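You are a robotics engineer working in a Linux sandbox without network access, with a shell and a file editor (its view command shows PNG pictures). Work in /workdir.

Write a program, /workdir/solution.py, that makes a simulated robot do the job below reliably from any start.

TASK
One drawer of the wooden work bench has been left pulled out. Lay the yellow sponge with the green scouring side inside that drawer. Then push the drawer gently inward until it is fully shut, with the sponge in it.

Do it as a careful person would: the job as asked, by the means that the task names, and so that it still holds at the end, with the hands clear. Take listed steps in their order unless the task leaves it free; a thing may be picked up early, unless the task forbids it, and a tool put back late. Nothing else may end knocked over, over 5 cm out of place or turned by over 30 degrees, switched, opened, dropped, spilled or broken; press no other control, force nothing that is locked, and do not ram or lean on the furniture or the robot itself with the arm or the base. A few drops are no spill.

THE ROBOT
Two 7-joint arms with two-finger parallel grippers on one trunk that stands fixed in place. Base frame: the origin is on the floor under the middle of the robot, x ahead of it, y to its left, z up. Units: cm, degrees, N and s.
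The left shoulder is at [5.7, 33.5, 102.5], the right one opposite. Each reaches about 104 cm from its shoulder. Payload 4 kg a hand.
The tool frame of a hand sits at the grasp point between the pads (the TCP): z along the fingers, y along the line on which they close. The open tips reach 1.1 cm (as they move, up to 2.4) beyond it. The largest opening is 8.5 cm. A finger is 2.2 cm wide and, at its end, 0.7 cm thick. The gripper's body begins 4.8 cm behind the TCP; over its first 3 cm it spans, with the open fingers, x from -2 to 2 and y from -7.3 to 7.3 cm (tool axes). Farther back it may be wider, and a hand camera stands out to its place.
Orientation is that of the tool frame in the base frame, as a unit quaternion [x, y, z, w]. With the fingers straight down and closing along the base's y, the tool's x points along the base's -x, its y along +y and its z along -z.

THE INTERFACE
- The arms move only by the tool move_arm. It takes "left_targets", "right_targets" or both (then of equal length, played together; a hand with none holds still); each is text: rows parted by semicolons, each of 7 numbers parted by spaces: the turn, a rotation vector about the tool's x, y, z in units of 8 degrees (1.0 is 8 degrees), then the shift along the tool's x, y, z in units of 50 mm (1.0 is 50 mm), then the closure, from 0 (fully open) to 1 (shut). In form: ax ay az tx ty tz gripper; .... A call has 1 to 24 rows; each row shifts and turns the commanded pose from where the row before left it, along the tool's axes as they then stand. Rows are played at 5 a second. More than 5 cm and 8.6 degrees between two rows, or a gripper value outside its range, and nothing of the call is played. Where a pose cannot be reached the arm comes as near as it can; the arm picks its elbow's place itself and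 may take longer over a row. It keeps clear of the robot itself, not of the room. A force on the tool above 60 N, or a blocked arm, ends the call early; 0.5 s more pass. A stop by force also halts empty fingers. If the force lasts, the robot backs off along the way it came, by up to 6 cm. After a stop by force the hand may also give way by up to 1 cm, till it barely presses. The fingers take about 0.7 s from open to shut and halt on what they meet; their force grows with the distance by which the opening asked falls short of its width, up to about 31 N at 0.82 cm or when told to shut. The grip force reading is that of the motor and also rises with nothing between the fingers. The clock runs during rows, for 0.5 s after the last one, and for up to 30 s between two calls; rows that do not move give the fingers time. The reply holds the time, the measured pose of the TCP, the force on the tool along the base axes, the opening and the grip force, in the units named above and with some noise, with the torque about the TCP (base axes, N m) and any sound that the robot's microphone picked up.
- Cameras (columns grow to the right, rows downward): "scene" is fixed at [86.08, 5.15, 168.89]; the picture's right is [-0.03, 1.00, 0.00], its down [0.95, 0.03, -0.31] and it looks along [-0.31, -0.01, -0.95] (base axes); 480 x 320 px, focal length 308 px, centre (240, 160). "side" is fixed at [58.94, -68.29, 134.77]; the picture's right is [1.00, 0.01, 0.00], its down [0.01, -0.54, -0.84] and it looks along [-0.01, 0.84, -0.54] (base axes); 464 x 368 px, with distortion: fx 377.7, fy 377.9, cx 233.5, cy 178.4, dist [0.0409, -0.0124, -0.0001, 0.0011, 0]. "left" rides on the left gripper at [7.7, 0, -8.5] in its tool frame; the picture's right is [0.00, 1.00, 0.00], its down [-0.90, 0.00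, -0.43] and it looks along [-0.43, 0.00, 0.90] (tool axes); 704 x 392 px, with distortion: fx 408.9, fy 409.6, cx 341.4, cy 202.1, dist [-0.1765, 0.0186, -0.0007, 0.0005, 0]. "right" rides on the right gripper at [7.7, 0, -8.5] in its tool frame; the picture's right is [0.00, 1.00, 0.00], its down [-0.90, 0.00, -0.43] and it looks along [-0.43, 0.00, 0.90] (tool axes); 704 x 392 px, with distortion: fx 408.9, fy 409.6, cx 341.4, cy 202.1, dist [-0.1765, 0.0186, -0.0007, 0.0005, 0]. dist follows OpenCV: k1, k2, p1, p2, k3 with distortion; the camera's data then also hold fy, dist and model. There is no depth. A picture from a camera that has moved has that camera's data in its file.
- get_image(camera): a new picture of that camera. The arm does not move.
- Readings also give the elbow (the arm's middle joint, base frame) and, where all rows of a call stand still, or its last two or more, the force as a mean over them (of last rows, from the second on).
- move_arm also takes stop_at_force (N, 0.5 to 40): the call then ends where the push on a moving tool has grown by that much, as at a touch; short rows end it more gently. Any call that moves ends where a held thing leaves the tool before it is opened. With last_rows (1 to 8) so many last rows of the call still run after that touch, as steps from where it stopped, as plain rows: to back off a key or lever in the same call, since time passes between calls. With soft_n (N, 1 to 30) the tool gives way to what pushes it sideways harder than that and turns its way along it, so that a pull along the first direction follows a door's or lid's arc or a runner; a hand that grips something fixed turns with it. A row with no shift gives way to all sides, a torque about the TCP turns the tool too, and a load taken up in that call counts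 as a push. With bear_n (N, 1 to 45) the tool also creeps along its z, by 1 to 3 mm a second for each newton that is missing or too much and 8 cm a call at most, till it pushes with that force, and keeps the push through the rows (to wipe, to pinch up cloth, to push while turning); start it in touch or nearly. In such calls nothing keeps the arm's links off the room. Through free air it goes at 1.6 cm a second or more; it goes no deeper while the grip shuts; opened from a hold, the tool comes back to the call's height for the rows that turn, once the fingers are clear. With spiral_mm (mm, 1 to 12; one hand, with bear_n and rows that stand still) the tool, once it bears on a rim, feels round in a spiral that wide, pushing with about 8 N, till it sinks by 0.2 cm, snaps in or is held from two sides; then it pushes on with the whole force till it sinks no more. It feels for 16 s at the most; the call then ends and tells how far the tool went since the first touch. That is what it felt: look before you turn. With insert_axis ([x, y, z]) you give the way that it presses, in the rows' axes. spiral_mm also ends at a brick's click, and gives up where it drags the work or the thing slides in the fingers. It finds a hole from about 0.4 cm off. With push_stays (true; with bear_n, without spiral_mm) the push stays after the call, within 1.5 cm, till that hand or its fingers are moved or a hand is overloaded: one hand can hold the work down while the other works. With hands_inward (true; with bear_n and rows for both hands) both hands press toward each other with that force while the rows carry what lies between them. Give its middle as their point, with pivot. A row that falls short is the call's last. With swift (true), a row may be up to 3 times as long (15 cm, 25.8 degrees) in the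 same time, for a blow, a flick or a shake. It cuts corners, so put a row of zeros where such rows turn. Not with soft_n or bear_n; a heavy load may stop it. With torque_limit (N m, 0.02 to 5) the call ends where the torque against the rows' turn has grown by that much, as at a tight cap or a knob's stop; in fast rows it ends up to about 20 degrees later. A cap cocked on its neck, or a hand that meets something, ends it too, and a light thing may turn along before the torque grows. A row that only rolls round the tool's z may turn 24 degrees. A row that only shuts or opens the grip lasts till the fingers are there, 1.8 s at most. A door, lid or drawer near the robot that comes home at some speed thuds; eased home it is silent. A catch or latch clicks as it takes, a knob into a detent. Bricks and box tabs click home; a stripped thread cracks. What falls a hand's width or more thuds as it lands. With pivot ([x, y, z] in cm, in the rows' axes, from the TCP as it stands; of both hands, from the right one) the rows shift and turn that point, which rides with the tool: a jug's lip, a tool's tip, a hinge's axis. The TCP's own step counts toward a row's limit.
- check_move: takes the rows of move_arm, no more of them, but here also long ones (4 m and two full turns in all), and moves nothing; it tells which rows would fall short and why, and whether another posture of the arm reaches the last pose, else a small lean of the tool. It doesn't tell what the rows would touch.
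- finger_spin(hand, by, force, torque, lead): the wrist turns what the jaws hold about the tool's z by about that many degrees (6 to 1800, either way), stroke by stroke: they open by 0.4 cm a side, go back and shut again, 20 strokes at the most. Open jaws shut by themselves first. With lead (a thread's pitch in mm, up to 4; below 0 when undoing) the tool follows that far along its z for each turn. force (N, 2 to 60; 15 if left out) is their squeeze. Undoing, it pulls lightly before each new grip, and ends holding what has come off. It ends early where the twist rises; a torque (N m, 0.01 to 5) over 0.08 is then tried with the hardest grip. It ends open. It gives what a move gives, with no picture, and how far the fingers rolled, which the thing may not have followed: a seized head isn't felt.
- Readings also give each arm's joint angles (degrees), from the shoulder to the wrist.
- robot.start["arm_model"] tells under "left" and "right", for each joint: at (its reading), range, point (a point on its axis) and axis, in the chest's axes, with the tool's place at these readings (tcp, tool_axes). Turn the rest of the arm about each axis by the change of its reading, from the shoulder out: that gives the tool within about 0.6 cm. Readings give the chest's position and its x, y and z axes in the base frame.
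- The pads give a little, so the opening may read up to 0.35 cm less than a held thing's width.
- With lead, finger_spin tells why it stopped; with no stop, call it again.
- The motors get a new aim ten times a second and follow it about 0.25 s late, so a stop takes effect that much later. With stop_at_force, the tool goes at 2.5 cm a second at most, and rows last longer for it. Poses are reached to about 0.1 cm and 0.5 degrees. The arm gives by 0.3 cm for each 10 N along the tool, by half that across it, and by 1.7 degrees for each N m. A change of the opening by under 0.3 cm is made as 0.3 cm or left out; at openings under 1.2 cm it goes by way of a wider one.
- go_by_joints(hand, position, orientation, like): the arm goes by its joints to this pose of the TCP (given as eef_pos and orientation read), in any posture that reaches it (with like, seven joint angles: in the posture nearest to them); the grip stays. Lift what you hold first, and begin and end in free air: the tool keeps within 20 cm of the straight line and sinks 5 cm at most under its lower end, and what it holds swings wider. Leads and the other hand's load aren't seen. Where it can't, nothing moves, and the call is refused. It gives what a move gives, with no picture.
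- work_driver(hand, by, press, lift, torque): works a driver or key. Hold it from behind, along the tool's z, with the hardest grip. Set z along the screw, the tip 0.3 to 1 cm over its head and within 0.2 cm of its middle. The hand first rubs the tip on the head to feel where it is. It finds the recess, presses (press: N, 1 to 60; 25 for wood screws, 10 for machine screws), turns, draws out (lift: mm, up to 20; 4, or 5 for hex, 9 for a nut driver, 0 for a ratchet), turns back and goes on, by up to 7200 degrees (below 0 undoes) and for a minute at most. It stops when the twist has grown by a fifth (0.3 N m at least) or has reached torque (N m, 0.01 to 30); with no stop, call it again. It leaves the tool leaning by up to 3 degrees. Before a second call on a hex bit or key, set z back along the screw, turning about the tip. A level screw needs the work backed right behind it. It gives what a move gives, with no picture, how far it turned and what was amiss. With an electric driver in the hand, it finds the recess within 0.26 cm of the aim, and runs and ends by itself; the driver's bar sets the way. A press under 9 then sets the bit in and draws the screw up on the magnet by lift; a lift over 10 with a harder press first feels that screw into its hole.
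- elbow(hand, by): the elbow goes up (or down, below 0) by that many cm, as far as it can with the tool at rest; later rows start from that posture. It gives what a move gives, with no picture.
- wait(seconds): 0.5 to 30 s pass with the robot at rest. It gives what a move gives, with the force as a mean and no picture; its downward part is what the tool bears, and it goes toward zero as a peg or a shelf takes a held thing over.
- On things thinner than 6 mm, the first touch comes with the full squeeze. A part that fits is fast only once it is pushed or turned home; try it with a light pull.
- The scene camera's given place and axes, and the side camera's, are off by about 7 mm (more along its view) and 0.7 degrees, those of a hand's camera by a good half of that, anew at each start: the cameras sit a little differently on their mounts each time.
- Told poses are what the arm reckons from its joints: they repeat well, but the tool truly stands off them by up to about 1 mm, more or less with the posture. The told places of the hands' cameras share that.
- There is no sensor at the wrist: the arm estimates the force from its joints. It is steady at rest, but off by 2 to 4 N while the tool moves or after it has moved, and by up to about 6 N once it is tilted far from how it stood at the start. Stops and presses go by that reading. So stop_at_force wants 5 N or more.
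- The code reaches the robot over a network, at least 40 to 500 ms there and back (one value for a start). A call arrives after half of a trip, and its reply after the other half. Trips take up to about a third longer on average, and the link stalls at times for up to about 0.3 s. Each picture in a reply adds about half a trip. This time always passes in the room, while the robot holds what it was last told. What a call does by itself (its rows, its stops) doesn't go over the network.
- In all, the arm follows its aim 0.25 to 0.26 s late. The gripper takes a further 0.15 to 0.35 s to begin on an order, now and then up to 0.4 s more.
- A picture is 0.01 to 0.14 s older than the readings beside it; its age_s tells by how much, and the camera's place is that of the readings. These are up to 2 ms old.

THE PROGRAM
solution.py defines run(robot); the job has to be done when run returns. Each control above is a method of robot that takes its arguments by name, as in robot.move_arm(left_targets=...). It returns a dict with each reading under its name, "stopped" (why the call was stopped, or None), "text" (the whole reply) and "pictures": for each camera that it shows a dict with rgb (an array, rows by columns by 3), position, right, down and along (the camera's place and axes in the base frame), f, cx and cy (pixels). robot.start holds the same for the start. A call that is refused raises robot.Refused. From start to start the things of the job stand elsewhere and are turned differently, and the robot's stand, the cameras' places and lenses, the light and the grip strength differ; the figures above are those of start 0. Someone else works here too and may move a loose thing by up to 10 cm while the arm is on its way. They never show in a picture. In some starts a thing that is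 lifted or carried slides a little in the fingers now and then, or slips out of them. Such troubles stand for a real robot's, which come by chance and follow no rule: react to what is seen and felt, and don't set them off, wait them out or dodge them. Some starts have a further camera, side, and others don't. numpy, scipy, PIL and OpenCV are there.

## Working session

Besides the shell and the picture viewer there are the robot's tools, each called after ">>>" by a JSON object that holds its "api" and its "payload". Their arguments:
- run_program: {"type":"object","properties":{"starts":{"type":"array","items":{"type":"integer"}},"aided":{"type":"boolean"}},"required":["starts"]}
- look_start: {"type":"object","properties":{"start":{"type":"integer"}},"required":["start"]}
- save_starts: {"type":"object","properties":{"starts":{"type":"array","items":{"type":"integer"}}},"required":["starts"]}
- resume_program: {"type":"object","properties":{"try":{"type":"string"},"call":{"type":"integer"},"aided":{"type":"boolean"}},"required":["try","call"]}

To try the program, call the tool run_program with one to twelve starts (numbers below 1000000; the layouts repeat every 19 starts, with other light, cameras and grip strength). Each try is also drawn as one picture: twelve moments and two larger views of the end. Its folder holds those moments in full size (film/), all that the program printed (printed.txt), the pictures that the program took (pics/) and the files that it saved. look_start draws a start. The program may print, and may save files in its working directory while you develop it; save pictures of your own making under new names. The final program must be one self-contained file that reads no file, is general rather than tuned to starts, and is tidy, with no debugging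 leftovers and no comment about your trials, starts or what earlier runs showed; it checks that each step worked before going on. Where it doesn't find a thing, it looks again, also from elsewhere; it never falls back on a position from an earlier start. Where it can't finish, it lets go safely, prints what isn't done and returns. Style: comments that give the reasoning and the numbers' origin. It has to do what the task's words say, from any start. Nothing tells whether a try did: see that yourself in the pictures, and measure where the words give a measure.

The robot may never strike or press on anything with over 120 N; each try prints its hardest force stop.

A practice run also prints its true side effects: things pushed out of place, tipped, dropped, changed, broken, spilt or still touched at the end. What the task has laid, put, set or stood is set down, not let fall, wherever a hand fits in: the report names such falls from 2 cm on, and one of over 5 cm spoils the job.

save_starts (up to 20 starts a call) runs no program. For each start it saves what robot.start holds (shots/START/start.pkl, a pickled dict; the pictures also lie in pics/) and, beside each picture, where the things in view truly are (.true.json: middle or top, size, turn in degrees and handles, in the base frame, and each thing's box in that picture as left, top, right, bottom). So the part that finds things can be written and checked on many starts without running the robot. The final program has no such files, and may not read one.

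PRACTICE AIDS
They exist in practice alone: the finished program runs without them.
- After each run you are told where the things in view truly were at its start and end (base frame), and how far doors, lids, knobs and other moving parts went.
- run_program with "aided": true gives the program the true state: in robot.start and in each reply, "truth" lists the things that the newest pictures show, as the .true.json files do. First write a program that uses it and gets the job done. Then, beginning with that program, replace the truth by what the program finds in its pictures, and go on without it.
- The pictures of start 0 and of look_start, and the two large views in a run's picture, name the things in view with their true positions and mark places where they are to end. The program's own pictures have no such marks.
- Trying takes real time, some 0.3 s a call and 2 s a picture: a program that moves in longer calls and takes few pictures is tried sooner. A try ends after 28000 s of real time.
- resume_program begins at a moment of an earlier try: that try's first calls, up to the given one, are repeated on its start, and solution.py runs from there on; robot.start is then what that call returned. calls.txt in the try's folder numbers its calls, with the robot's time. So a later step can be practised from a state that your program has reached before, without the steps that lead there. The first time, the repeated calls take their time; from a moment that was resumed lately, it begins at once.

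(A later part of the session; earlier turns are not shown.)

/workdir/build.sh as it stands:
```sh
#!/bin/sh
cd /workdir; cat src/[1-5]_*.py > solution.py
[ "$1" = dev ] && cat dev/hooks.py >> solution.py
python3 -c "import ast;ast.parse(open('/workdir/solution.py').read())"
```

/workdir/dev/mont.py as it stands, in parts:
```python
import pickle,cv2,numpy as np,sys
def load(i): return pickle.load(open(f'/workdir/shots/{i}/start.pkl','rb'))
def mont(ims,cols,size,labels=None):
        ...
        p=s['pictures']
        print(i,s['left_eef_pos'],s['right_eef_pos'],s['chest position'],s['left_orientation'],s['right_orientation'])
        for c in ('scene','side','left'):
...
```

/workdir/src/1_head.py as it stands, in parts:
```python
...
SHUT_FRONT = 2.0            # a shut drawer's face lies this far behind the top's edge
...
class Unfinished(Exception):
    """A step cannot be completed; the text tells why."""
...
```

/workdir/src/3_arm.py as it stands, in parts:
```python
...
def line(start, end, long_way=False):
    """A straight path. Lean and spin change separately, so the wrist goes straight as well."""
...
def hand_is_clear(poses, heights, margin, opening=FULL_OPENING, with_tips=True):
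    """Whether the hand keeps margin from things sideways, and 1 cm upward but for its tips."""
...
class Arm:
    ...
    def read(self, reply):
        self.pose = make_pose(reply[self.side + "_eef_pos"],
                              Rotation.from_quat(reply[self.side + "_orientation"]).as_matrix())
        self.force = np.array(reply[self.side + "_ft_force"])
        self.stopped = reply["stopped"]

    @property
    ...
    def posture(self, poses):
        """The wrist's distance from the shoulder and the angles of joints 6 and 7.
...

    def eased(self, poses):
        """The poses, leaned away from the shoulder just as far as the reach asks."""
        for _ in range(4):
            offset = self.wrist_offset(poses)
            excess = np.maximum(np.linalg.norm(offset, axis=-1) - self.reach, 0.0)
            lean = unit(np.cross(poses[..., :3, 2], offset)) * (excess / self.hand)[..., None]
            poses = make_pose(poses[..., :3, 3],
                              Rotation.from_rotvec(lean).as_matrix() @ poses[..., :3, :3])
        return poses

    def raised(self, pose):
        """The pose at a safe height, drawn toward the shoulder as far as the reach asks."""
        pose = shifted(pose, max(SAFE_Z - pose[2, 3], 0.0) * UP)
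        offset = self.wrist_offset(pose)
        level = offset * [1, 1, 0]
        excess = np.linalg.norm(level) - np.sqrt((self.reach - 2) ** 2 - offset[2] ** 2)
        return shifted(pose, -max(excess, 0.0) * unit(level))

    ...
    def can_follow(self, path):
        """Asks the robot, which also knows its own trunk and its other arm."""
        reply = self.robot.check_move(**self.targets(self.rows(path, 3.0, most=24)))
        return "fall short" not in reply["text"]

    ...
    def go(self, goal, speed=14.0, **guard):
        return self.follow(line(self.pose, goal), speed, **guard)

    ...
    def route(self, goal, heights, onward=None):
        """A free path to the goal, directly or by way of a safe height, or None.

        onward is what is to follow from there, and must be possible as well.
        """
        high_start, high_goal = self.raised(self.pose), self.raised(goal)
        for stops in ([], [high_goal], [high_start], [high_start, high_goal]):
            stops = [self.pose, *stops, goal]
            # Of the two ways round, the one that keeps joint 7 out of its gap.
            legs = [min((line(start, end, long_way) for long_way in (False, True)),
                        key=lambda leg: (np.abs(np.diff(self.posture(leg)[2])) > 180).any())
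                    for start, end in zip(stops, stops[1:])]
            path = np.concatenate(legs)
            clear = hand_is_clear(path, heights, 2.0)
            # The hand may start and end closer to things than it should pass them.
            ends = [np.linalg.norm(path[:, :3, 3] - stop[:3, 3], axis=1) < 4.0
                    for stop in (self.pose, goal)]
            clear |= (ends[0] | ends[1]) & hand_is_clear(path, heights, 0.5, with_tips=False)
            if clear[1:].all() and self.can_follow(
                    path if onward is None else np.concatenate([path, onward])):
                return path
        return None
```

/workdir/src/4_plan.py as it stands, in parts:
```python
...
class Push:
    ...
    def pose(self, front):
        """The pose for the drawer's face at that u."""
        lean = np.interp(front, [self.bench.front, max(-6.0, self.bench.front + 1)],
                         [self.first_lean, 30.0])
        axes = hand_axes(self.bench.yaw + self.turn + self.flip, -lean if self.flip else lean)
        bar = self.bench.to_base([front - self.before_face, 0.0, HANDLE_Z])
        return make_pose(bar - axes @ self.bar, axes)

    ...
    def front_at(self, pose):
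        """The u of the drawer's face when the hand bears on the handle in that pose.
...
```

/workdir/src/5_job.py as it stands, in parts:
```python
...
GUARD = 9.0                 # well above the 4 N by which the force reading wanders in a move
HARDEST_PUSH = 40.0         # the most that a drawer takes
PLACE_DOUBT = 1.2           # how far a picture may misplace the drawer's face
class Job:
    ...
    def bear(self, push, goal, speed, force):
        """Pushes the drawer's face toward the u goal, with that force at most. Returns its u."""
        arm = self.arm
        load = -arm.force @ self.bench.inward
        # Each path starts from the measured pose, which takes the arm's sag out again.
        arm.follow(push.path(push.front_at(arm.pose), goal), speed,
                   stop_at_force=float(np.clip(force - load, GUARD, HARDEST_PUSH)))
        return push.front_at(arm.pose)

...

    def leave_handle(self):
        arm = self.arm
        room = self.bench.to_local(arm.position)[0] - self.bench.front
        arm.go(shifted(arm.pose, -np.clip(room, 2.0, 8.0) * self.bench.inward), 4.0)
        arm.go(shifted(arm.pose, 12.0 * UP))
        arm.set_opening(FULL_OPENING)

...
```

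```bash
cd /workdir && for s in 0 7 8; do echo == $s; sed -n '1,/lies in the drawer/p' runs/008_start$s/printed.txt | uniq | cut -c1-190; done
```

```text
== 0
  [0s #0] bench 4 [ 46.    0.8  -0.  -23. ] 0.58
  [0s #0] sponges scene [(0.87, [88.6, -5.9, 79.6], 81, 'green up'), (0.87, [88.6, -5.9, 79.6], 81, 'green up')] 0.8s [89.8, -5.6, 79.6]
  [0s #0] sponges right [] 0.0s [89.8, -5.6, 79.6]
  [0s #0] sponges left [] 0.0s [89.8, -5.6, 79.6]
  [0s #0] sponges side [(0.93, [89.2, -6.6, 79.6], 80, 'green up'), (0.93, [89.2, -6.6, 79.6], 80, 'green up')] 0.8s [89.8, -5.6, 79.6]
  [7s #2] l [29.7, 42.45, 105.97] q [-97, 36, -118, 109, 32, 89, 154] F [1.9, -2.6, 0.4] w 8.52 0.1 
  [10s #4] r [45.95, 0.83, 102.91] q [17, 38, -47, 67, 27, 86, 121] F [1.3, -0.6, -1.1] w 8.52 0.1 
  [10s #5] bench 5 [ 45.9   1.3   0.1 -23. ] 0.54
  [10s #5] bench 1 [ 45.8   1.8   0.2 -23.1] 0.53
The drawer stands 25.1 cm out.
  [10s #7] sponges scene [(0.87, [88.6, -5.9, 79.6], 81, 'green up'), (0.87, [88.6, -5.9, 79.6], 78, 'green up')] 0.7s [89.8, -5.6, 79.6]
  [10s #7] sponges side [(0.94, [89.2, -6.6, 79.6], 81, 'green up'), (0.94, [89.2, -6.6, 79.6], 80, 'green up')] 0.7s [89.8, -5.6, 79.6]
  [16s #9] r [66.84, -6.72, 103.06] q [9, 40, -40, 65, 43, 66, 130] F [-0.9, 0.2, 1.2] w 8.52 0.0 
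  [16s #10] sponges right [(0.96, [89.4, -5.5, 79.6], 80, 'green up'), (0.96, [89.4, -5.5, 79.6], 80, 'green up')] 1.2s [89.8, -5.6, 79.6]
  [22s #12] r [85.46, -4.73, 87.58] q [24, 63, -14, 56, 74, 41, 92] F [1.6, -1.4, 0.6] w 8.52 0.0 
  [22s #13] sponges right [(0.95, [89.7, -5.4, 79.6], 80, 'green up'), (0.95, [89.7, -5.4, 79.6], 80, 'green up')] 1.4s [89.8, -5.6, 79.6]
Sliding the sponge by 12 cm.
  [25s #14] r [85.42, -4.78, 87.52] q [24, 63, -14, 56, 74, 41, 92] F [1.9, -1.1, 1.0] w 4.52 0.0 
  [29s #15] r [90.89, -5.64, 83.03] q [22, 74, -16, 40, 70, 41, 103] F [0.2, -1.9, 2.4] w 4.52 0.2 
  [35s #16] r [79.85, -9.8, 82.88] q [30, 67, -9, 55, 69, 58, 74] F [2.6, -2.7, 3.6] w 4.52 0.0 
  [36s #17] r [79.41, -9.93, 82.84] q [30, 67, -9, 55, 69, 59, 73] F [3.3, -0.9, 3.7] w 4.52 0.7 
  [37s #18] r [79.4, -9.94, 86.82] q [30, 64, -10, 55, 67, 61, 77] F [-0.1, -0.2, 0.0] w 4.52 0.1 
  [39s #19] r [79.39, -9.95, 86.79] q [30, 64, -10, 55, 67, 61, 77] F [0.4, 0.5, -0.3] w 8.52 0.0 
  [42s #21] r [61.64, -9.41, 103.0] q [5, 37, -43, 68, 37, 72, 133] F [-0.5, -1.4, 1.8] w 8.52 0.0 
  [42s #22] sponges right [(0.95, [78.1, -9.2, 79.6], 55, 'green up'), (0.95, [78.1, -9.2, 79.6], 55, 'green up')] 1.1s [78.4, -9.3, 79.6]
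  [50s #24] r [76.59, -11.32, 87.39] q [4, 60, -22, 47, 6, 60, 40] F [-0.1, -2.3, 0.2] w 8.52 0.0 
  [50s #24] grasp right [77.9 -9.4 80.8] [-125.    0. -160.] [68. 57. 34.]
  [50s #25] sponges right [(0.92, [78.5, -9.6, 79.6], 56, 'green up'), (0.92, [78.5, -9.5, 79.6], 55, 'green up')] 0.7s [78.4, -9.3, 79.6]
  [56s #27] r [78.29, -9.72, 80.76] q [6, 67, -21, 43, 7, 57, 41] F [0.1, -0.2, 1.6] w 8.52 0.1 
  [58s #29] r [78.38, -9.74, 81.06] q [6, 67, -21, 43, 7, 57, 41] F [-2.7, -1.2, 4.3] w 4.85 6.6 
  [60s #30] r [78.32, -9.91, 83.58] q [6, 65, -21, 42, 7, 60, 41] F [1.0, -1.3, 2.0] w 4.79 5.3 
  [60s #31] holds True [78.6, -9.4, 81.8]
  [64s #32] r [59.97, 1.87, 83.81] q [42, 45, 10, 83, 4, 34, -29] F [0.9, 0.0, 0.9] w 4.79 5.2 
  [64s #33] holds True [60.4, 2.1, 82.0]
  [66s #34] r [59.93, 1.91, 71.51] q [42, 57, 10, 86, 3, 20, -30] F [0.5, -0.5, 0.8] w 4.79 4.8 
  [66s #35] holds True [60.4, 2.1, 69.8]
  [69s #36] r [60.04, 1.92, 68.73] q [43, 60, 10, 85, 2, 17, -31] F [-1.1, -2.0, 3.6] w 4.85 6.0 
  [69s #37] holds True [60.5, 2.1, 67.3]
  [71s #38] r [59.98, 1.88, 68.44] q [42, 61, 10, 84, 2, 18, -30] F [-0.7, -0.5, -1.3] w 8.52 0.1 
  [74s #39] r [59.93, 1.87, 85.97] q [42, 43, 9, 82, 3, 38, -28] F [0.3, -0.5, -0.8] w 8.52 0.1 
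  [80s #41] r [49.39, 1.7, 100.01] q [23, 37, -32, 68, 21, 78, 98] F [-0.3, -1.3, -1.4] w 8.52 0.0 
  [82s #42] r [47.16, 1.72, 102.95] q [21, 38, -40, 64, 23, 86, 124] F [-0.3, -0.6, -0.5] w 8.52 0.0 
  [82s #43] sponges right [(0.91, [60.1, 2.2, 67.3], 10, 'green up'), (0.91, [60.1, 2.3, 67.3], 10, 'green up')] 1.2s [60.5, 2.0, 67.3]
  [82s #43] sponges right [(0.91, [60.1, 2.2, 67.3], 10, 'green up'), (0.91, [60.1, 2.3, 67.3], 10, 'green up')] 1.3s [60.5, 2.0, 67.3]
The sponge lies in the drawer.
== 7
  [0s #0] bench 4 [ 37.  -13.4 -44.9 -23.2] 0.58
  [0s #0] bench 4 [ 37.  -13.4 -45.  -23.1] 0.58
  [0s #0] sponges scene [(0.89, [65.5, -53.3, 79.6], 39, 'green up'), (0.74, [111.3, -48.9, 82.5], 158, 'on its end')] 0.5s [65.4, -54.4, 79.6]
  [0s #0] sponges right [(0.91, [65.5, -54.1, 79.6], 41, 'green up'), (0.91, [65.5, -54.1, 79.6], 41, 'green up')] 0.8s [65.4, -54.4, 79.6]
  [0s #0] sponges left [] 0.0s [65.4, -54.4, 79.6]
  [0s #0] sponges side [(0.91, [65.5, -54.5, 79.6], 38, 'green up'), (0.91, [65.4, -54.7, 79.6], 37, 'green up')] 0.6s [65.4, -54.4, 79.6]
  [11s #2] l [30.38, 42.47, 105.88] q [-86, 45, -121, 108, 38, 97, 142] F [-1.1, -1.0, 0.1] w 8.51 0.0 
  [17s #4] r [43.89, -36.91, 104.79] q [3, 10, 11, 95, -2, 75, -29] F [-0.3, -1.7, 2.0] w 8.51 0.0 
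  [22s #5] r [38.14, -17.32, 103.32] q [13, 9, -16, 100, 3, 72, 76] F [-0.6, -2.5, 1.2] w 8.51 0.1 
  [24s #6] r [36.97, -13.23, 102.98] q [14, 11, -21, 98, 4, 72, 98] F [-0.1, -1.1, 2.2] w 8.51 0.0 
  [24s #7] bench 5 [ 37.3 -13.6 -44.3 -23.3] 0.54
  [24s #7] bench 1 [ 37.5 -13.7 -44.5 -23.2] 0.49
The drawer stands 25.2 cm out.
  [24s #9] sponges scene [(0.89, [65.5, -53.3, 79.6], 38, 'green up'), (0.74, [111.4, -48.5, 82.5], 158, 'on its end')] 0.9s [65.4, -54.4, 79.6]
  [24s #9] sponges side [(0.91, [65.5, -54.6, 79.6], 38, 'green up'), (0.91, [65.5, -54.6, 79.6], 37, 'green up')] 0.6s [65.4, -54.4, 79.6]
  [30s #11] r [60.0, -49.42, 103.02] q [-20, 37, -7, 57, 4, 86, 150] F [-0.8, 0.4, 1.7] w 8.51 0.1 
  [30s #12] sponges right [(0.89, [65.5, -54.3, 79.6], 41, 'green up'), (0.57, [121.8, -34.9, 82.5], 35, 'on its end')] 0.9s [65.4, -54.4, 79.6]
  [35s #14] r [63.67, -52.06, 88.44] q [16, 39, 32, 105, 37, 12, 101] F [-0.2, -0.3, 1.3] w 8.51 0.0 
  [35s #15] sponges right [(0.92, [65.7, -54.3, 79.6], 40, 'green up'), (0.78, [115.6, -44.0, 81.0], 95, 'on its edge')] 1.2s [65.4, -54.4, 79.6]
Sliding the sponge by 8 cm.
  [38s #16] r [63.67, -52.09, 88.44] q [16, 39, 32, 105, 37, 12, 101] F [-0.4, -0.6, 1.2] w 4.51 0.1 
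  [42s #17] r [66.89, -55.6, 83.22] q [10, 48, 30, 99, 37, 8, 100] F [0.1, 0.1, 4.0] w 4.51 0.3 
  [46s #18] r [61.09, -50.0, 83.04] q [25, 46, 41, 112, 36, 2, 94] F [3.1, -1.4, 3.6] w 4.51 0.3 
  [48s #19] r [60.97, -49.96, 87.01] q [23, 40, 38, 111, 38, 8, 97] F [0.9, 1.0, -1.1] w 4.51 0.0 
  [49s #20] r [61.0, -49.86, 86.99] q [23, 40, 38, 111, 38, 9, 97] F [0.6, 0.5, -0.8] w 8.51 0.1 
  [52s #22] r [54.32, -43.46, 102.95] q [-14, 26, -3, 75, 1, 78, 147] F [0.0, -0.1, 1.5] w 8.51 0.1 
  [52s #23] sponges right [(0.9, [59.6, -48.6, 79.6], 42, 'green up'), (0.9, [59.6, -48.6, 79.6], 42, 'green up')] 2.0s [59.5, -48.7, 79.6]
  [52s #23] sponges right [(0.9, [59.6, -48.6, 79.6], 42, 'green up'), (0.9, [59.6, -48.6, 79.6], 42, 'green up')] 1.9s [59.5, -48.7, 79.6]
  [60s #25] r [59.7, -48.64, 87.59] q [-6, 43, 19, 77, -14, 63, 69] F [-0.7, 0.1, 1.1] w 8.51 0.1 
  [60s #25] grasp right [ 59.6 -48.6  80.6] [-138.    0.  180.] [56. 59. 32.]
  [60s #26] sponges right [(0.9, [59.6, -48.8, 79.6], 42, 'green up'), (0.9, [59.6, -48.8, 79.6], 42, 'green up')] 0.8s [59.5, -48.7, 79.6]
  [64s #28] r [59.64, -48.87, 80.65] q [-7, 48, 18, 81, -16, 54, 71] F [0.0, 0.1, 2.1] w 8.51 0.1 
  [67s #30] r [59.68, -48.85, 80.86] q [-7, 48, 18, 81, -16, 54, 71] F [-0.4, -0.4, 3.5] w 4.83 7.0 
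  [68s #31] r [59.54, -48.81, 83.32] q [-6, 46, 18, 80, -16, 57, 70] F [0.1, -0.8, -0.2] w 4.77 6.0 
  [68s #32] holds True [59.6, -48.7, 81.8]
  [72s #33] r [46.78, -22.91, 83.66] q [16, 31, 3, 109, -2, 40, 91] F [0.7, -1.9, 1.6] w 4.77 5.7 
  [72s #34] holds True [46.7, -22.9, 82.1]
  [75s #35] r [46.76, -22.78, 71.24] q [14, 46, 1, 112, -3, 22, 91] F [0.5, -1.4, 1.5] w 4.77 5.8 
  [75s #36] holds True [46.7, -22.7, 69.7]
  [77s #37] r [46.88, -22.85, 68.56] q [14, 50, 1, 111, -2, 19, 91] F [0.3, -1.4, 3.9] w 4.8 6.4 stopped in row 8 (right hand): the force on the tool changed by as much as was asked; the 
  [77s #38] holds True [46.8, -22.8, 67.3]
  [79s #39] r [46.89, -22.85, 68.47] q [14, 50, 1, 111, -2, 18, 91] F [0.7, -1.1, 1.2] w 8.51 0.0 
  [82s #40] r [46.92, -22.87, 85.94] q [15, 29, 2, 107, -1, 45, 90] F [-0.9, 0.9, 0.1] w 8.51 0.0 
  [84s #42] r [37.56, -13.63, 103.06] q [23, 10, -10, 98, 2, 71, 102] F [1.0, -0.1, -0.6] w 8.51 0.0 
  [84s #43] sponges right [(0.91, [46.9, -22.8, 67.3], 102, 'green up'), (0.91, [46.9, -22.8, 67.3], 102, 'green up')] 0.4s [46.8, -22.8, 67.3]
The sponge lies in the drawer.
== 8
  [0s #0] bench 4 [ 45.9  11.5   0.8 -23.5] 0.46
  [0s #0] bench 4 [ 45.9  11.1   0.8 -23.5] 0.46
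  [0s #0] bench 4 [ 45.9  11.5   0.8 -23.5] 0.46
  [0s #0] sponges scene [(0.92, [80.5, -28.0, 79.6], 58, 'green up'), (0.92, [80.5, -28.0, 79.6], 58, 'green up')] 1.1s [81.5, -28.5, 79.6]
  [0s #0] sponges right [] 0.0s [81.5, -28.5, 79.6]
  [0s #0] sponges left [] 0.0s [81.5, -28.5, 79.6]
  [0s #0] sponges side [(0.9, [81.5, -28.1, 79.6], 58, 'green up'), (0.9, [81.5, -28.0, 79.6], 58, 'green up')] 0.4s [81.5, -28.5, 79.6]
  [7s #2] l [29.65, 42.5, 105.97] q [-98, 35, -117, 109, 31, 89, 155] F [-1.3, -0.6, -0.3] w 8.53 0.0 
  [7s #3] check: right hand would fall short: row 21, 22, 23, 24 (row 21: joint 6, 7 at its end (1 is at the shoulder); short by 0.6 cm and 0.0 degrees; another posture of the arm reaches
  [7s #4] check: right hand would fall short: row 21, 22, 23, 24 (row 21: joint 6, 7 at its end (1 is at the shoulder); short by 0.6 cm and 0.0 degrees; another posture of the arm reaches
  [7s #5] check: right hand would fall short: row 21, 22, 23, 24 (row 21: joint 6, 7 at its end (1 is at the shoulder); short by 0.6 cm and 0.0 degrees; another posture of the arm reaches
  [7s #6] check: right hand would fall short: row 21, 22, 23, 24 (row 21: joint 6, 7 at its end (1 is at the shoulder); short by 0.6 cm and 0.0 degrees; another posture of the arm reaches
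  [7s #7] check: right hand would fall short: row 22, 23 (row 22: joint 6, 7 at its end (1 is at the shoulder); short by 2.6 cm and 0.0 degrees; another posture of the arm reaches the las
  [7s #8] check: right hand would fall short: row 22, 23 (row 22: joint 6, 7 at its end (1 is at the shoulder); short by 2.6 cm and 0.0 degrees; another posture of the arm reaches the las
  [7s #9] check: right hand would fall short: row 22, 23 (row 22: joint 6, 7 at its end (1 is at the shoulder); short by 2.6 cm and 0.0 degrees; another posture of the arm reaches the las
  [7s #10] check: right hand would fall short: row 22, 23 (row 22: joint 6, 7 at its end (1 is at the shoulder); short by 2.6 cm and 0.0 degrees; another posture of the arm reaches the las
  [7s #11] check: right hand would fall short: row 21, 22, 23 (row 21: joint 6, 7 at its end (1 is at the shoulder); short by 0.5 cm and 0.0 degrees; another posture of the arm reaches the
  [7s #12] check: right hand would fall short: row 21, 22, 23 (row 21: joint 6, 7 at its end (1 is at the shoulder); short by 0.5 cm and 0.0 degrees; another posture of the arm reaches the
  [7s #13] check: right hand would fall short: row 21, 22, 23 (row 21: joint 6, 7 at its end (1 is at the shoulder); short by 0.5 cm and 0.0 degrees; another posture of the arm reaches the
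  [7s #14] check: right hand would fall short: row 21, 22, 23 (row 21: joint 6, 7 at its end (1 is at the shoulder); short by 0.5 cm and 0.0 degrees; another posture of the arm reaches the
  [7s #15] check: right hand would fall short: row 23 (row 23: joint 6, 7 at its end (1 is at the shoulder); short by 1.6 cm and 0.0 degrees; another posture of the arm reaches the last po
  [7s #16] check: right hand would fall short: row 23 (row 23: joint 6, 7 at its end (1 is at the shoulder); short by 1.6 cm and 0.0 degrees; another posture of the arm reaches the last po
  [7s #17] check: right hand would fall short: row 23 (row 23: joint 6, 7 at its end (1 is at the shoulder); short by 1.6 cm and 0.0 degrees; another posture of the arm reaches the last po
  [7s #18] check: right hand would fall short: row 23 (row 23: joint 6, 7 at its end (1 is at the shoulder); short by 1.6 cm and 0.0 degrees; another posture of the arm reaches the last po
  [16s #20] r [37.37, -28.87, 104.31] q [-9, 3, -18, 104, 1, 73, -47] F [0.9, 1.1, -0.1] w 8.53 0.0 
  [22s #21] r [43.03, -1.2, 103.47] q [14, 32, -47, 75, 23, 83, 44] F [-0.3, 1.3, 0.5] w 8.53 0.0 
  [25s #22] r [45.9, 12.57, 103.2] q [32, 52, -56, 42, 41, 99, 108] F [0.9, 1.5, -2.5] w 8.53 0.0 
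  [25s #23] bench 5 [ 46.1  11.2   0.1 -23.1] 0.48
  [25s #23] bench 1 [ 46.3  11.3  -0.1 -23. ] 0.52
The drawer stands 25.0 cm out.
  [25s #25] sponges scene [(0.92, [80.5, -28.0, 79.6], 59, 'green up'), (0.91, [80.5, -28.0, 79.6], 59, 'green up')] 0.4s [81.5, -28.5, 79.6]
  [25s #25] sponges side [(0.9, [81.5, -28.1, 79.6], 58, 'green up'), (0.9, [81.4, -28.0, 79.6], 60, 'green up')] 0.4s [81.5, -28.5, 79.6]
  [32s #27] r [69.3, -25.55, 103.0] q [-10, 51, -56, 46, 46, 91, 140] F [-1.5, 2.6, -1.4] w 8.53 0.1 
  [32s #28] sponges right [(0.94, [81.6, -28.9, 79.6], 60, 'green up'), (0.94, [81.6, -28.9, 79.6], 60, 'green up')] 0.6s [81.5, -28.5, 79.6]
  [38s #30] r [79.7, -30.92, 87.77] q [-18, 65, -45, 45, 28, 65, 52] F [-1.2, 2.0, -0.9] w 8.53 0.0 
  [38s #30] grasp right [ 81.4 -29.1  81.1] [-120.    5. -160.] [69. 59. 57.]
  [38s #31] sponges right [(0.94, [81.2, -28.4, 79.6], 60, 'green up'), (0.94, [81.2, -28.4, 79.6], 60, 'green up')] 0.8s [81.5, -28.5, 79.6]
  [43s #33] r [80.97, -28.58, 80.95] q [-16, 70, -43, 44, 29, 59, 52] F [0.8, 1.0, -0.1] w 8.53 0.1 
  [46s #35] r [81.05, -28.64, 81.34] q [-15, 70, -43, 43, 28, 60, 52] F [1.1, 0.6, 1.0] w 4.73 5.9 
  [47s #36] r [80.95, -28.58, 83.76] q [-13, 73, -45, 32, 26, 72, 56] F [0.7, -0.1, -1.5] w 4.67 5.4 
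  [47s #37] holds True [81.3, -28.2, 81.7]
  [53s #38] r [64.58, 6.55, 84.09] q [22, 54, -25, 68, 29, 44, -17] F [0.6, 1.6, -0.9] w 4.67 4.8 
  [55s #39] r [58.91, 11.15, 84.12] q [31, 52, -21, 72, 31, 42, -32] F [-0.4, -0.4, -0.8] w 4.67 5.1 
  [55s #40] holds True [59.4, 11.3, 82.1]
  [58s #41] r [58.91, 11.21, 71.79] q [34, 62, -14, 75, 34, 28, -37] F [-0.4, 1.4, -2.2] w 4.67 5.1 
  [58s #42] holds True [59.4, 11.4, 69.7]
  [61s #43] r [59.07, 11.18, 69.21] q [35, 64, -13, 75, 35, 26, -37] F [-1.4, 0.7, 0.2] w 4.67 5.4 stopped in row 8 (right hand): the force on the tool changed by as much as was asked; the 
  [61s #44] holds True [59.5, 11.4, 67.4]
  [63s #45] r [58.98, 11.12, 69.13] q [35, 64, -13, 75, 35, 25, -37] F [-2.5, 1.1, -2.7] w 8.47 0.1 
  [66s #46] r [59.04, 11.14, 86.02] q [31, 50, -20, 71, 28, 44, -29] F [-1.2, 1.0, -3.5] w 8.47 0.1 
  [72s #48] r [47.34, 11.2, 101.72] q [29, 51, -55, 48, 40, 94, 102] F [1.5, 1.3, -1.7] w 8.47 0.0 
  [73s #49] r [46.35, 11.18, 102.91] q [30, 51, -56, 46, 41, 97, 113] F [0.9, 1.8, -3.2] w 8.47 0.1 
  [73s #50] sponges right [(0.91, [59.4, 11.3, 67.3], 31, 'green up'), (0.91, [59.3, 11.2, 67.3], 32, 'green up')] 1.5s [59.2, 11.5, 67.3]
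The sponge lies in the drawer.
```

View /workdir/runs/008_start7/film.png

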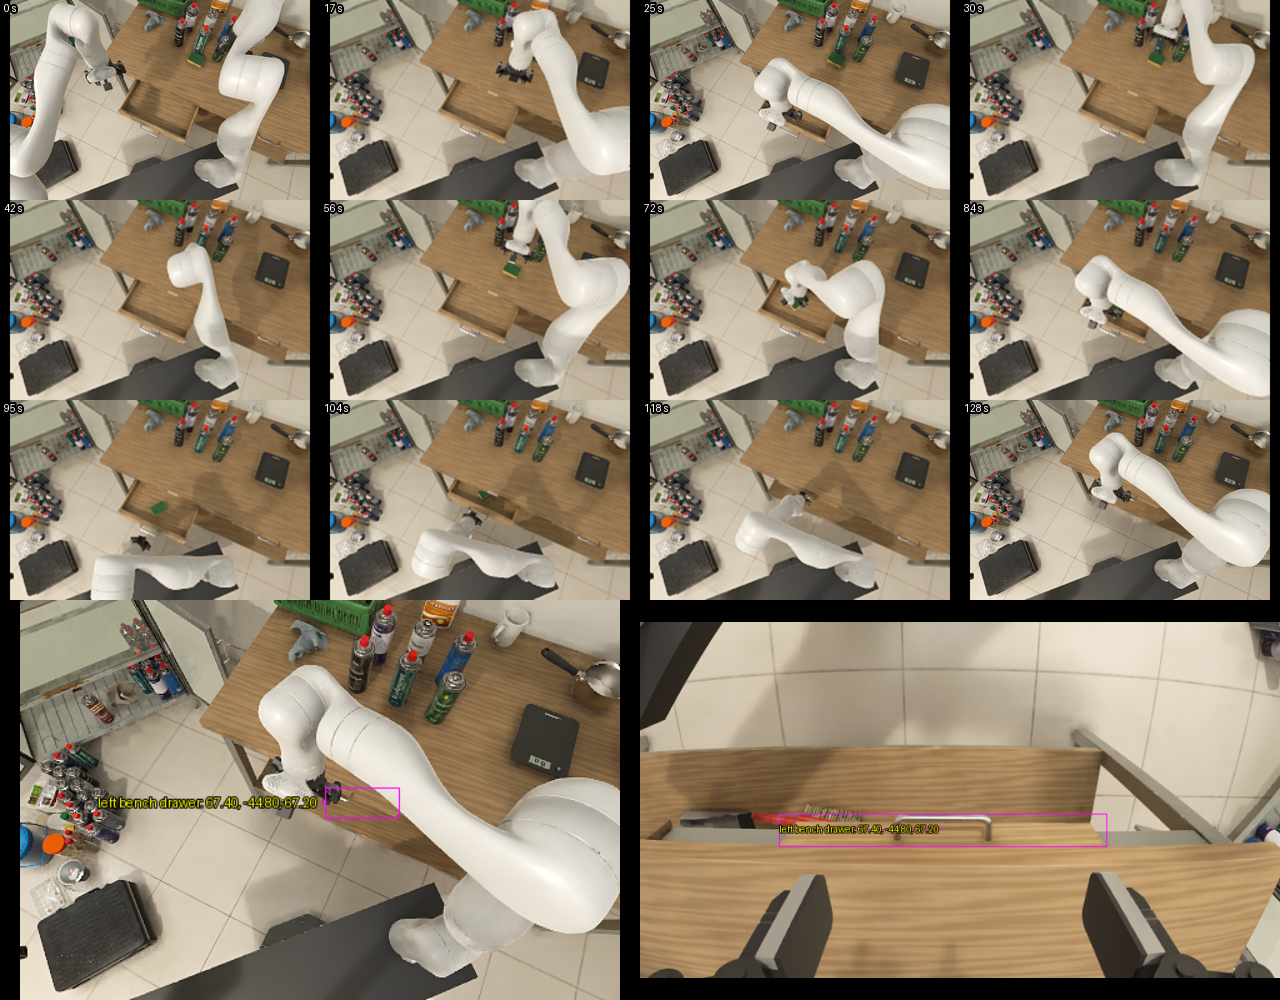

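```bash
cd /workdir && python3 - <<'EOF'
import pickle
for i in range(19):
    s=pickle.load(open(f'shots/{i}/start.pkl','rb'))
    print(i,s['left_eef_pos'],[round(x) for x in s['left_joint angles']],s['right_eef_pos'],[round(x) for x in s['right_joint angles']])
p='src/3_arm.py'; s=open(p).read()
s=s.replace('''        self.force = np.array(reply[self.side + "_ft_force"])
''','''        self.force = np.array(reply[self.side + "_ft_force"])
        self.joint7 = reply[self.side + "_joint angles"][6]
''')
old=s[s.index('        high_start, high_goal = self.raised(self.pose)'):]
new='''        paths = [np.concatenate([line(self.pose, start), line(start, end, long_way), line(end, goal)])
                 for start in (self.pose, self.raised(self.pose))
                 for end in (goal, self.raised(goal)) for long_way in (False, True)]
        for path in sorted(paths, key=self.crosses_gap):
            clear = hand_is_clear(path, heights, 2.0)
            # The hand may start and end closer to things than it should pass them.
            ends = [np.linalg.norm(path[:, :3, 3] - stop[:3, 3], axis=1) < 4.0
                    for stop in (self.pose, goal)]
            clear |= (ends[0] | ends[1]) & hand_is_clear(path, heights, 0.5, with_tips=False)
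            clear |= np.abs(path - self.pose).max((1, 2)) < 1e-6
            if clear.all() and self.can_follow(
                    path if onward is None else np.concatenate([path, onward])):
                return path
        return None


'''
s=s.replace(old,new)
s=s.replace('''    def eased(self, poses):
''','''    def crosses_gap(self, path):
        """Whether a path from the present pose would wind joint 7 past its end."""
        spin = np.degrees(np.unwrap(np.radians(self.posture(path)[2])))
        return abs(spin[-1] + 360 * round((self.joint7 - spin[0]) / 360)) > 180

    def eased(self, poses):
''')
open(p,'w').write(s)

p='src/5_job.py'; s=open(p).read()
old=s[s.index('        # Each path starts from the measured pose'):s.index('    def leave_handle')]
new='''        # Each move starts from the measured pose, which takes the arm's sag out again.
        arm.go(push.pose(goal), speed,
               stop_at_force=float(np.clip(force - load, GUARD, HARDEST_PUSH)))
        return push.front_at(arm.pose)

    def push_home(self, push):
        """Runs the drawer in at 2.5 cm/s, and eases it over the last 2.5 cm up to its stop."""
        arm, front = self.arm, push.front_at(self.arm.pose)
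        while front < SHUT_FRONT - 4.0:
            goal = min(front + 8.0, SHUT_FRONT - 2.5)
            last, front = front, self.bear(push, goal, 2.5, HARDEST_PUSH)
            if front < last + 0.5:
                raise Unfinished(f"the drawer sticks {SHUT_FRONT - front:.0f} cm before its end")
        # It is home when a second push, clearly firmer than its runners need, gains nothing.
        # The arm gives about 1 cm for 10 N here, so the aim lies 4 cm beyond the stop.
        drag = max(-arm.force @ self.bench.inward, 0.0)
        for extra in (9.0, 12.0, 12.0, 18.0, 24.0, 30.0):
            last, front = front, self.bear(push, SHUT_FRONT + 4.0, 0.8, drag + extra)
            if arm.stopped and front < last + 0.2 and abs(front - SHUT_FRONT) < PLACE_DOUBT:
                return
        raise Unfinished("the drawer's stop was not felt where a shut drawer has it")

'''
s=s.replace(old,new)
open(p,'w').write(s)
EOF
./build.sh dev
```

```text
0 [52.67, 27.14, 99.02] [-31, 44, -73, 84, 42, 83, 138] [50.98, -18.81, 100.83] [-12, 32, -50, 82, 25, 78, 142]
1 [42.99, 45.62, 106.01] [0, 12, 23, 92, -5, 78, -156] [45.55, -6.59, 108.17] [23, 24, -18, 71, 7, 86, 140]
2 [49.7, 29.0, 101.84] [-35, 34, -68, 87, 32, 81, 145] [45.23, -7.85, 106.27] [19, 23, -21, 76, 8, 83, 140]
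3 [55.19, 36.18, 99.26] [-38, 44, -68, 79, 40, 84, 152] [44.73, -10.75, 109.39] [13, 20, -25, 75, 9, 87, 143]
4 [50.14, 40.3, 102.9] [25, 25, 53, 86, -20, 78, -151] [37.27, -4.97, 102.8] [36, 17, -8, 90, 2, 73, 136]
5 [51.04, 50.57, 102.33] [6, 29, 45, 80, -20, 80, -141] [53.51, -9.16, 100.8] [11, 35, -28, 69, 16, 80, 142]
6 [42.05, 43.77, 109.81] [4, 9, 25, 88, -4, 84, -159] [37.39, -4.3, 106.26] [36, 16, -8, 84, 2, 80, 135]
7 [54.17, -4.1, 107.24] [37, 46, -2, 33, 2, 101, 142] [49.66, -56.58, 106.25] [-4, 29, 42, 71, -19, 87, -136]
8 [49.46, 22.65, 100.98] [-27, 38, -72, 86, 36, 82, 134] [31.66, -56.57, 105.01] [-36, 6, 8, 99, -1, 75, -136]
9 [46.51, 43.43, 101.74] [33, 28, 73, 94, -28, 79, -136] [45.04, -9.19, 109.62] [18, 21, -20, 72, 7, 88, 143]
10 [41.49, 19.8, 108.28] [1, 11, -23, 89, 4, 81, 155] [51.25, -18.01, 104.7] [-9, 30, -46, 75, 22, 83, 144]
11 [48.84, 23.71, 101.69] [-15, 24, -40, 87, 16, 74, 153] [44.21, -12.63, 105.73] [2, 21, -38, 83, 13, 80, 140]
12 [51.6, 35.62, 100.67] [36, 32, 65, 88, -29, 79, -149] [44.88, -60.19, 103.85] [-20, 24, 24, 79, -10, 79, -136]
13 [53.07, 33.3, 101.42] [-38, 41, -71, 81, 39, 85, 148] [53.27, -10.92, 101.98] [8, 34, -32, 70, 18, 81, 142]
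14 [46.37, 28.35, 107.43] [-34, 22, -59, 85, 19, 84, 155] [43.68, -14.36, 106.2] [-3, 20, -42, 84, 13, 81, 141]
15 [46.64, 27.99, 108.43] [-36, 25, -66, 82, 23, 87, 150] [42.26, -18.18, 106.42] [-13, 17, -47, 89, 12, 80, 145]
16 [49.99, 37.82, 102.86] [18, 21, 34, 87, -12, 76, -162] [52.83, -12.92, 100.1] [5, 33, -32, 75, 17, 77, 144]
17 [54.17, 42.69, 102.51] [20, 33, 55, 78, -27, 83, -146] [37.57, -0.68, 100.67] [45, 22, -1, 87, 0, 71, 134]
18 [48.67, 45.29, 99.8] [26, 32, 68, 91, -30, 77, -134] [37.54, -3.09, 101.35] [39, 19, -7, 90, 2, 72, 135]
```

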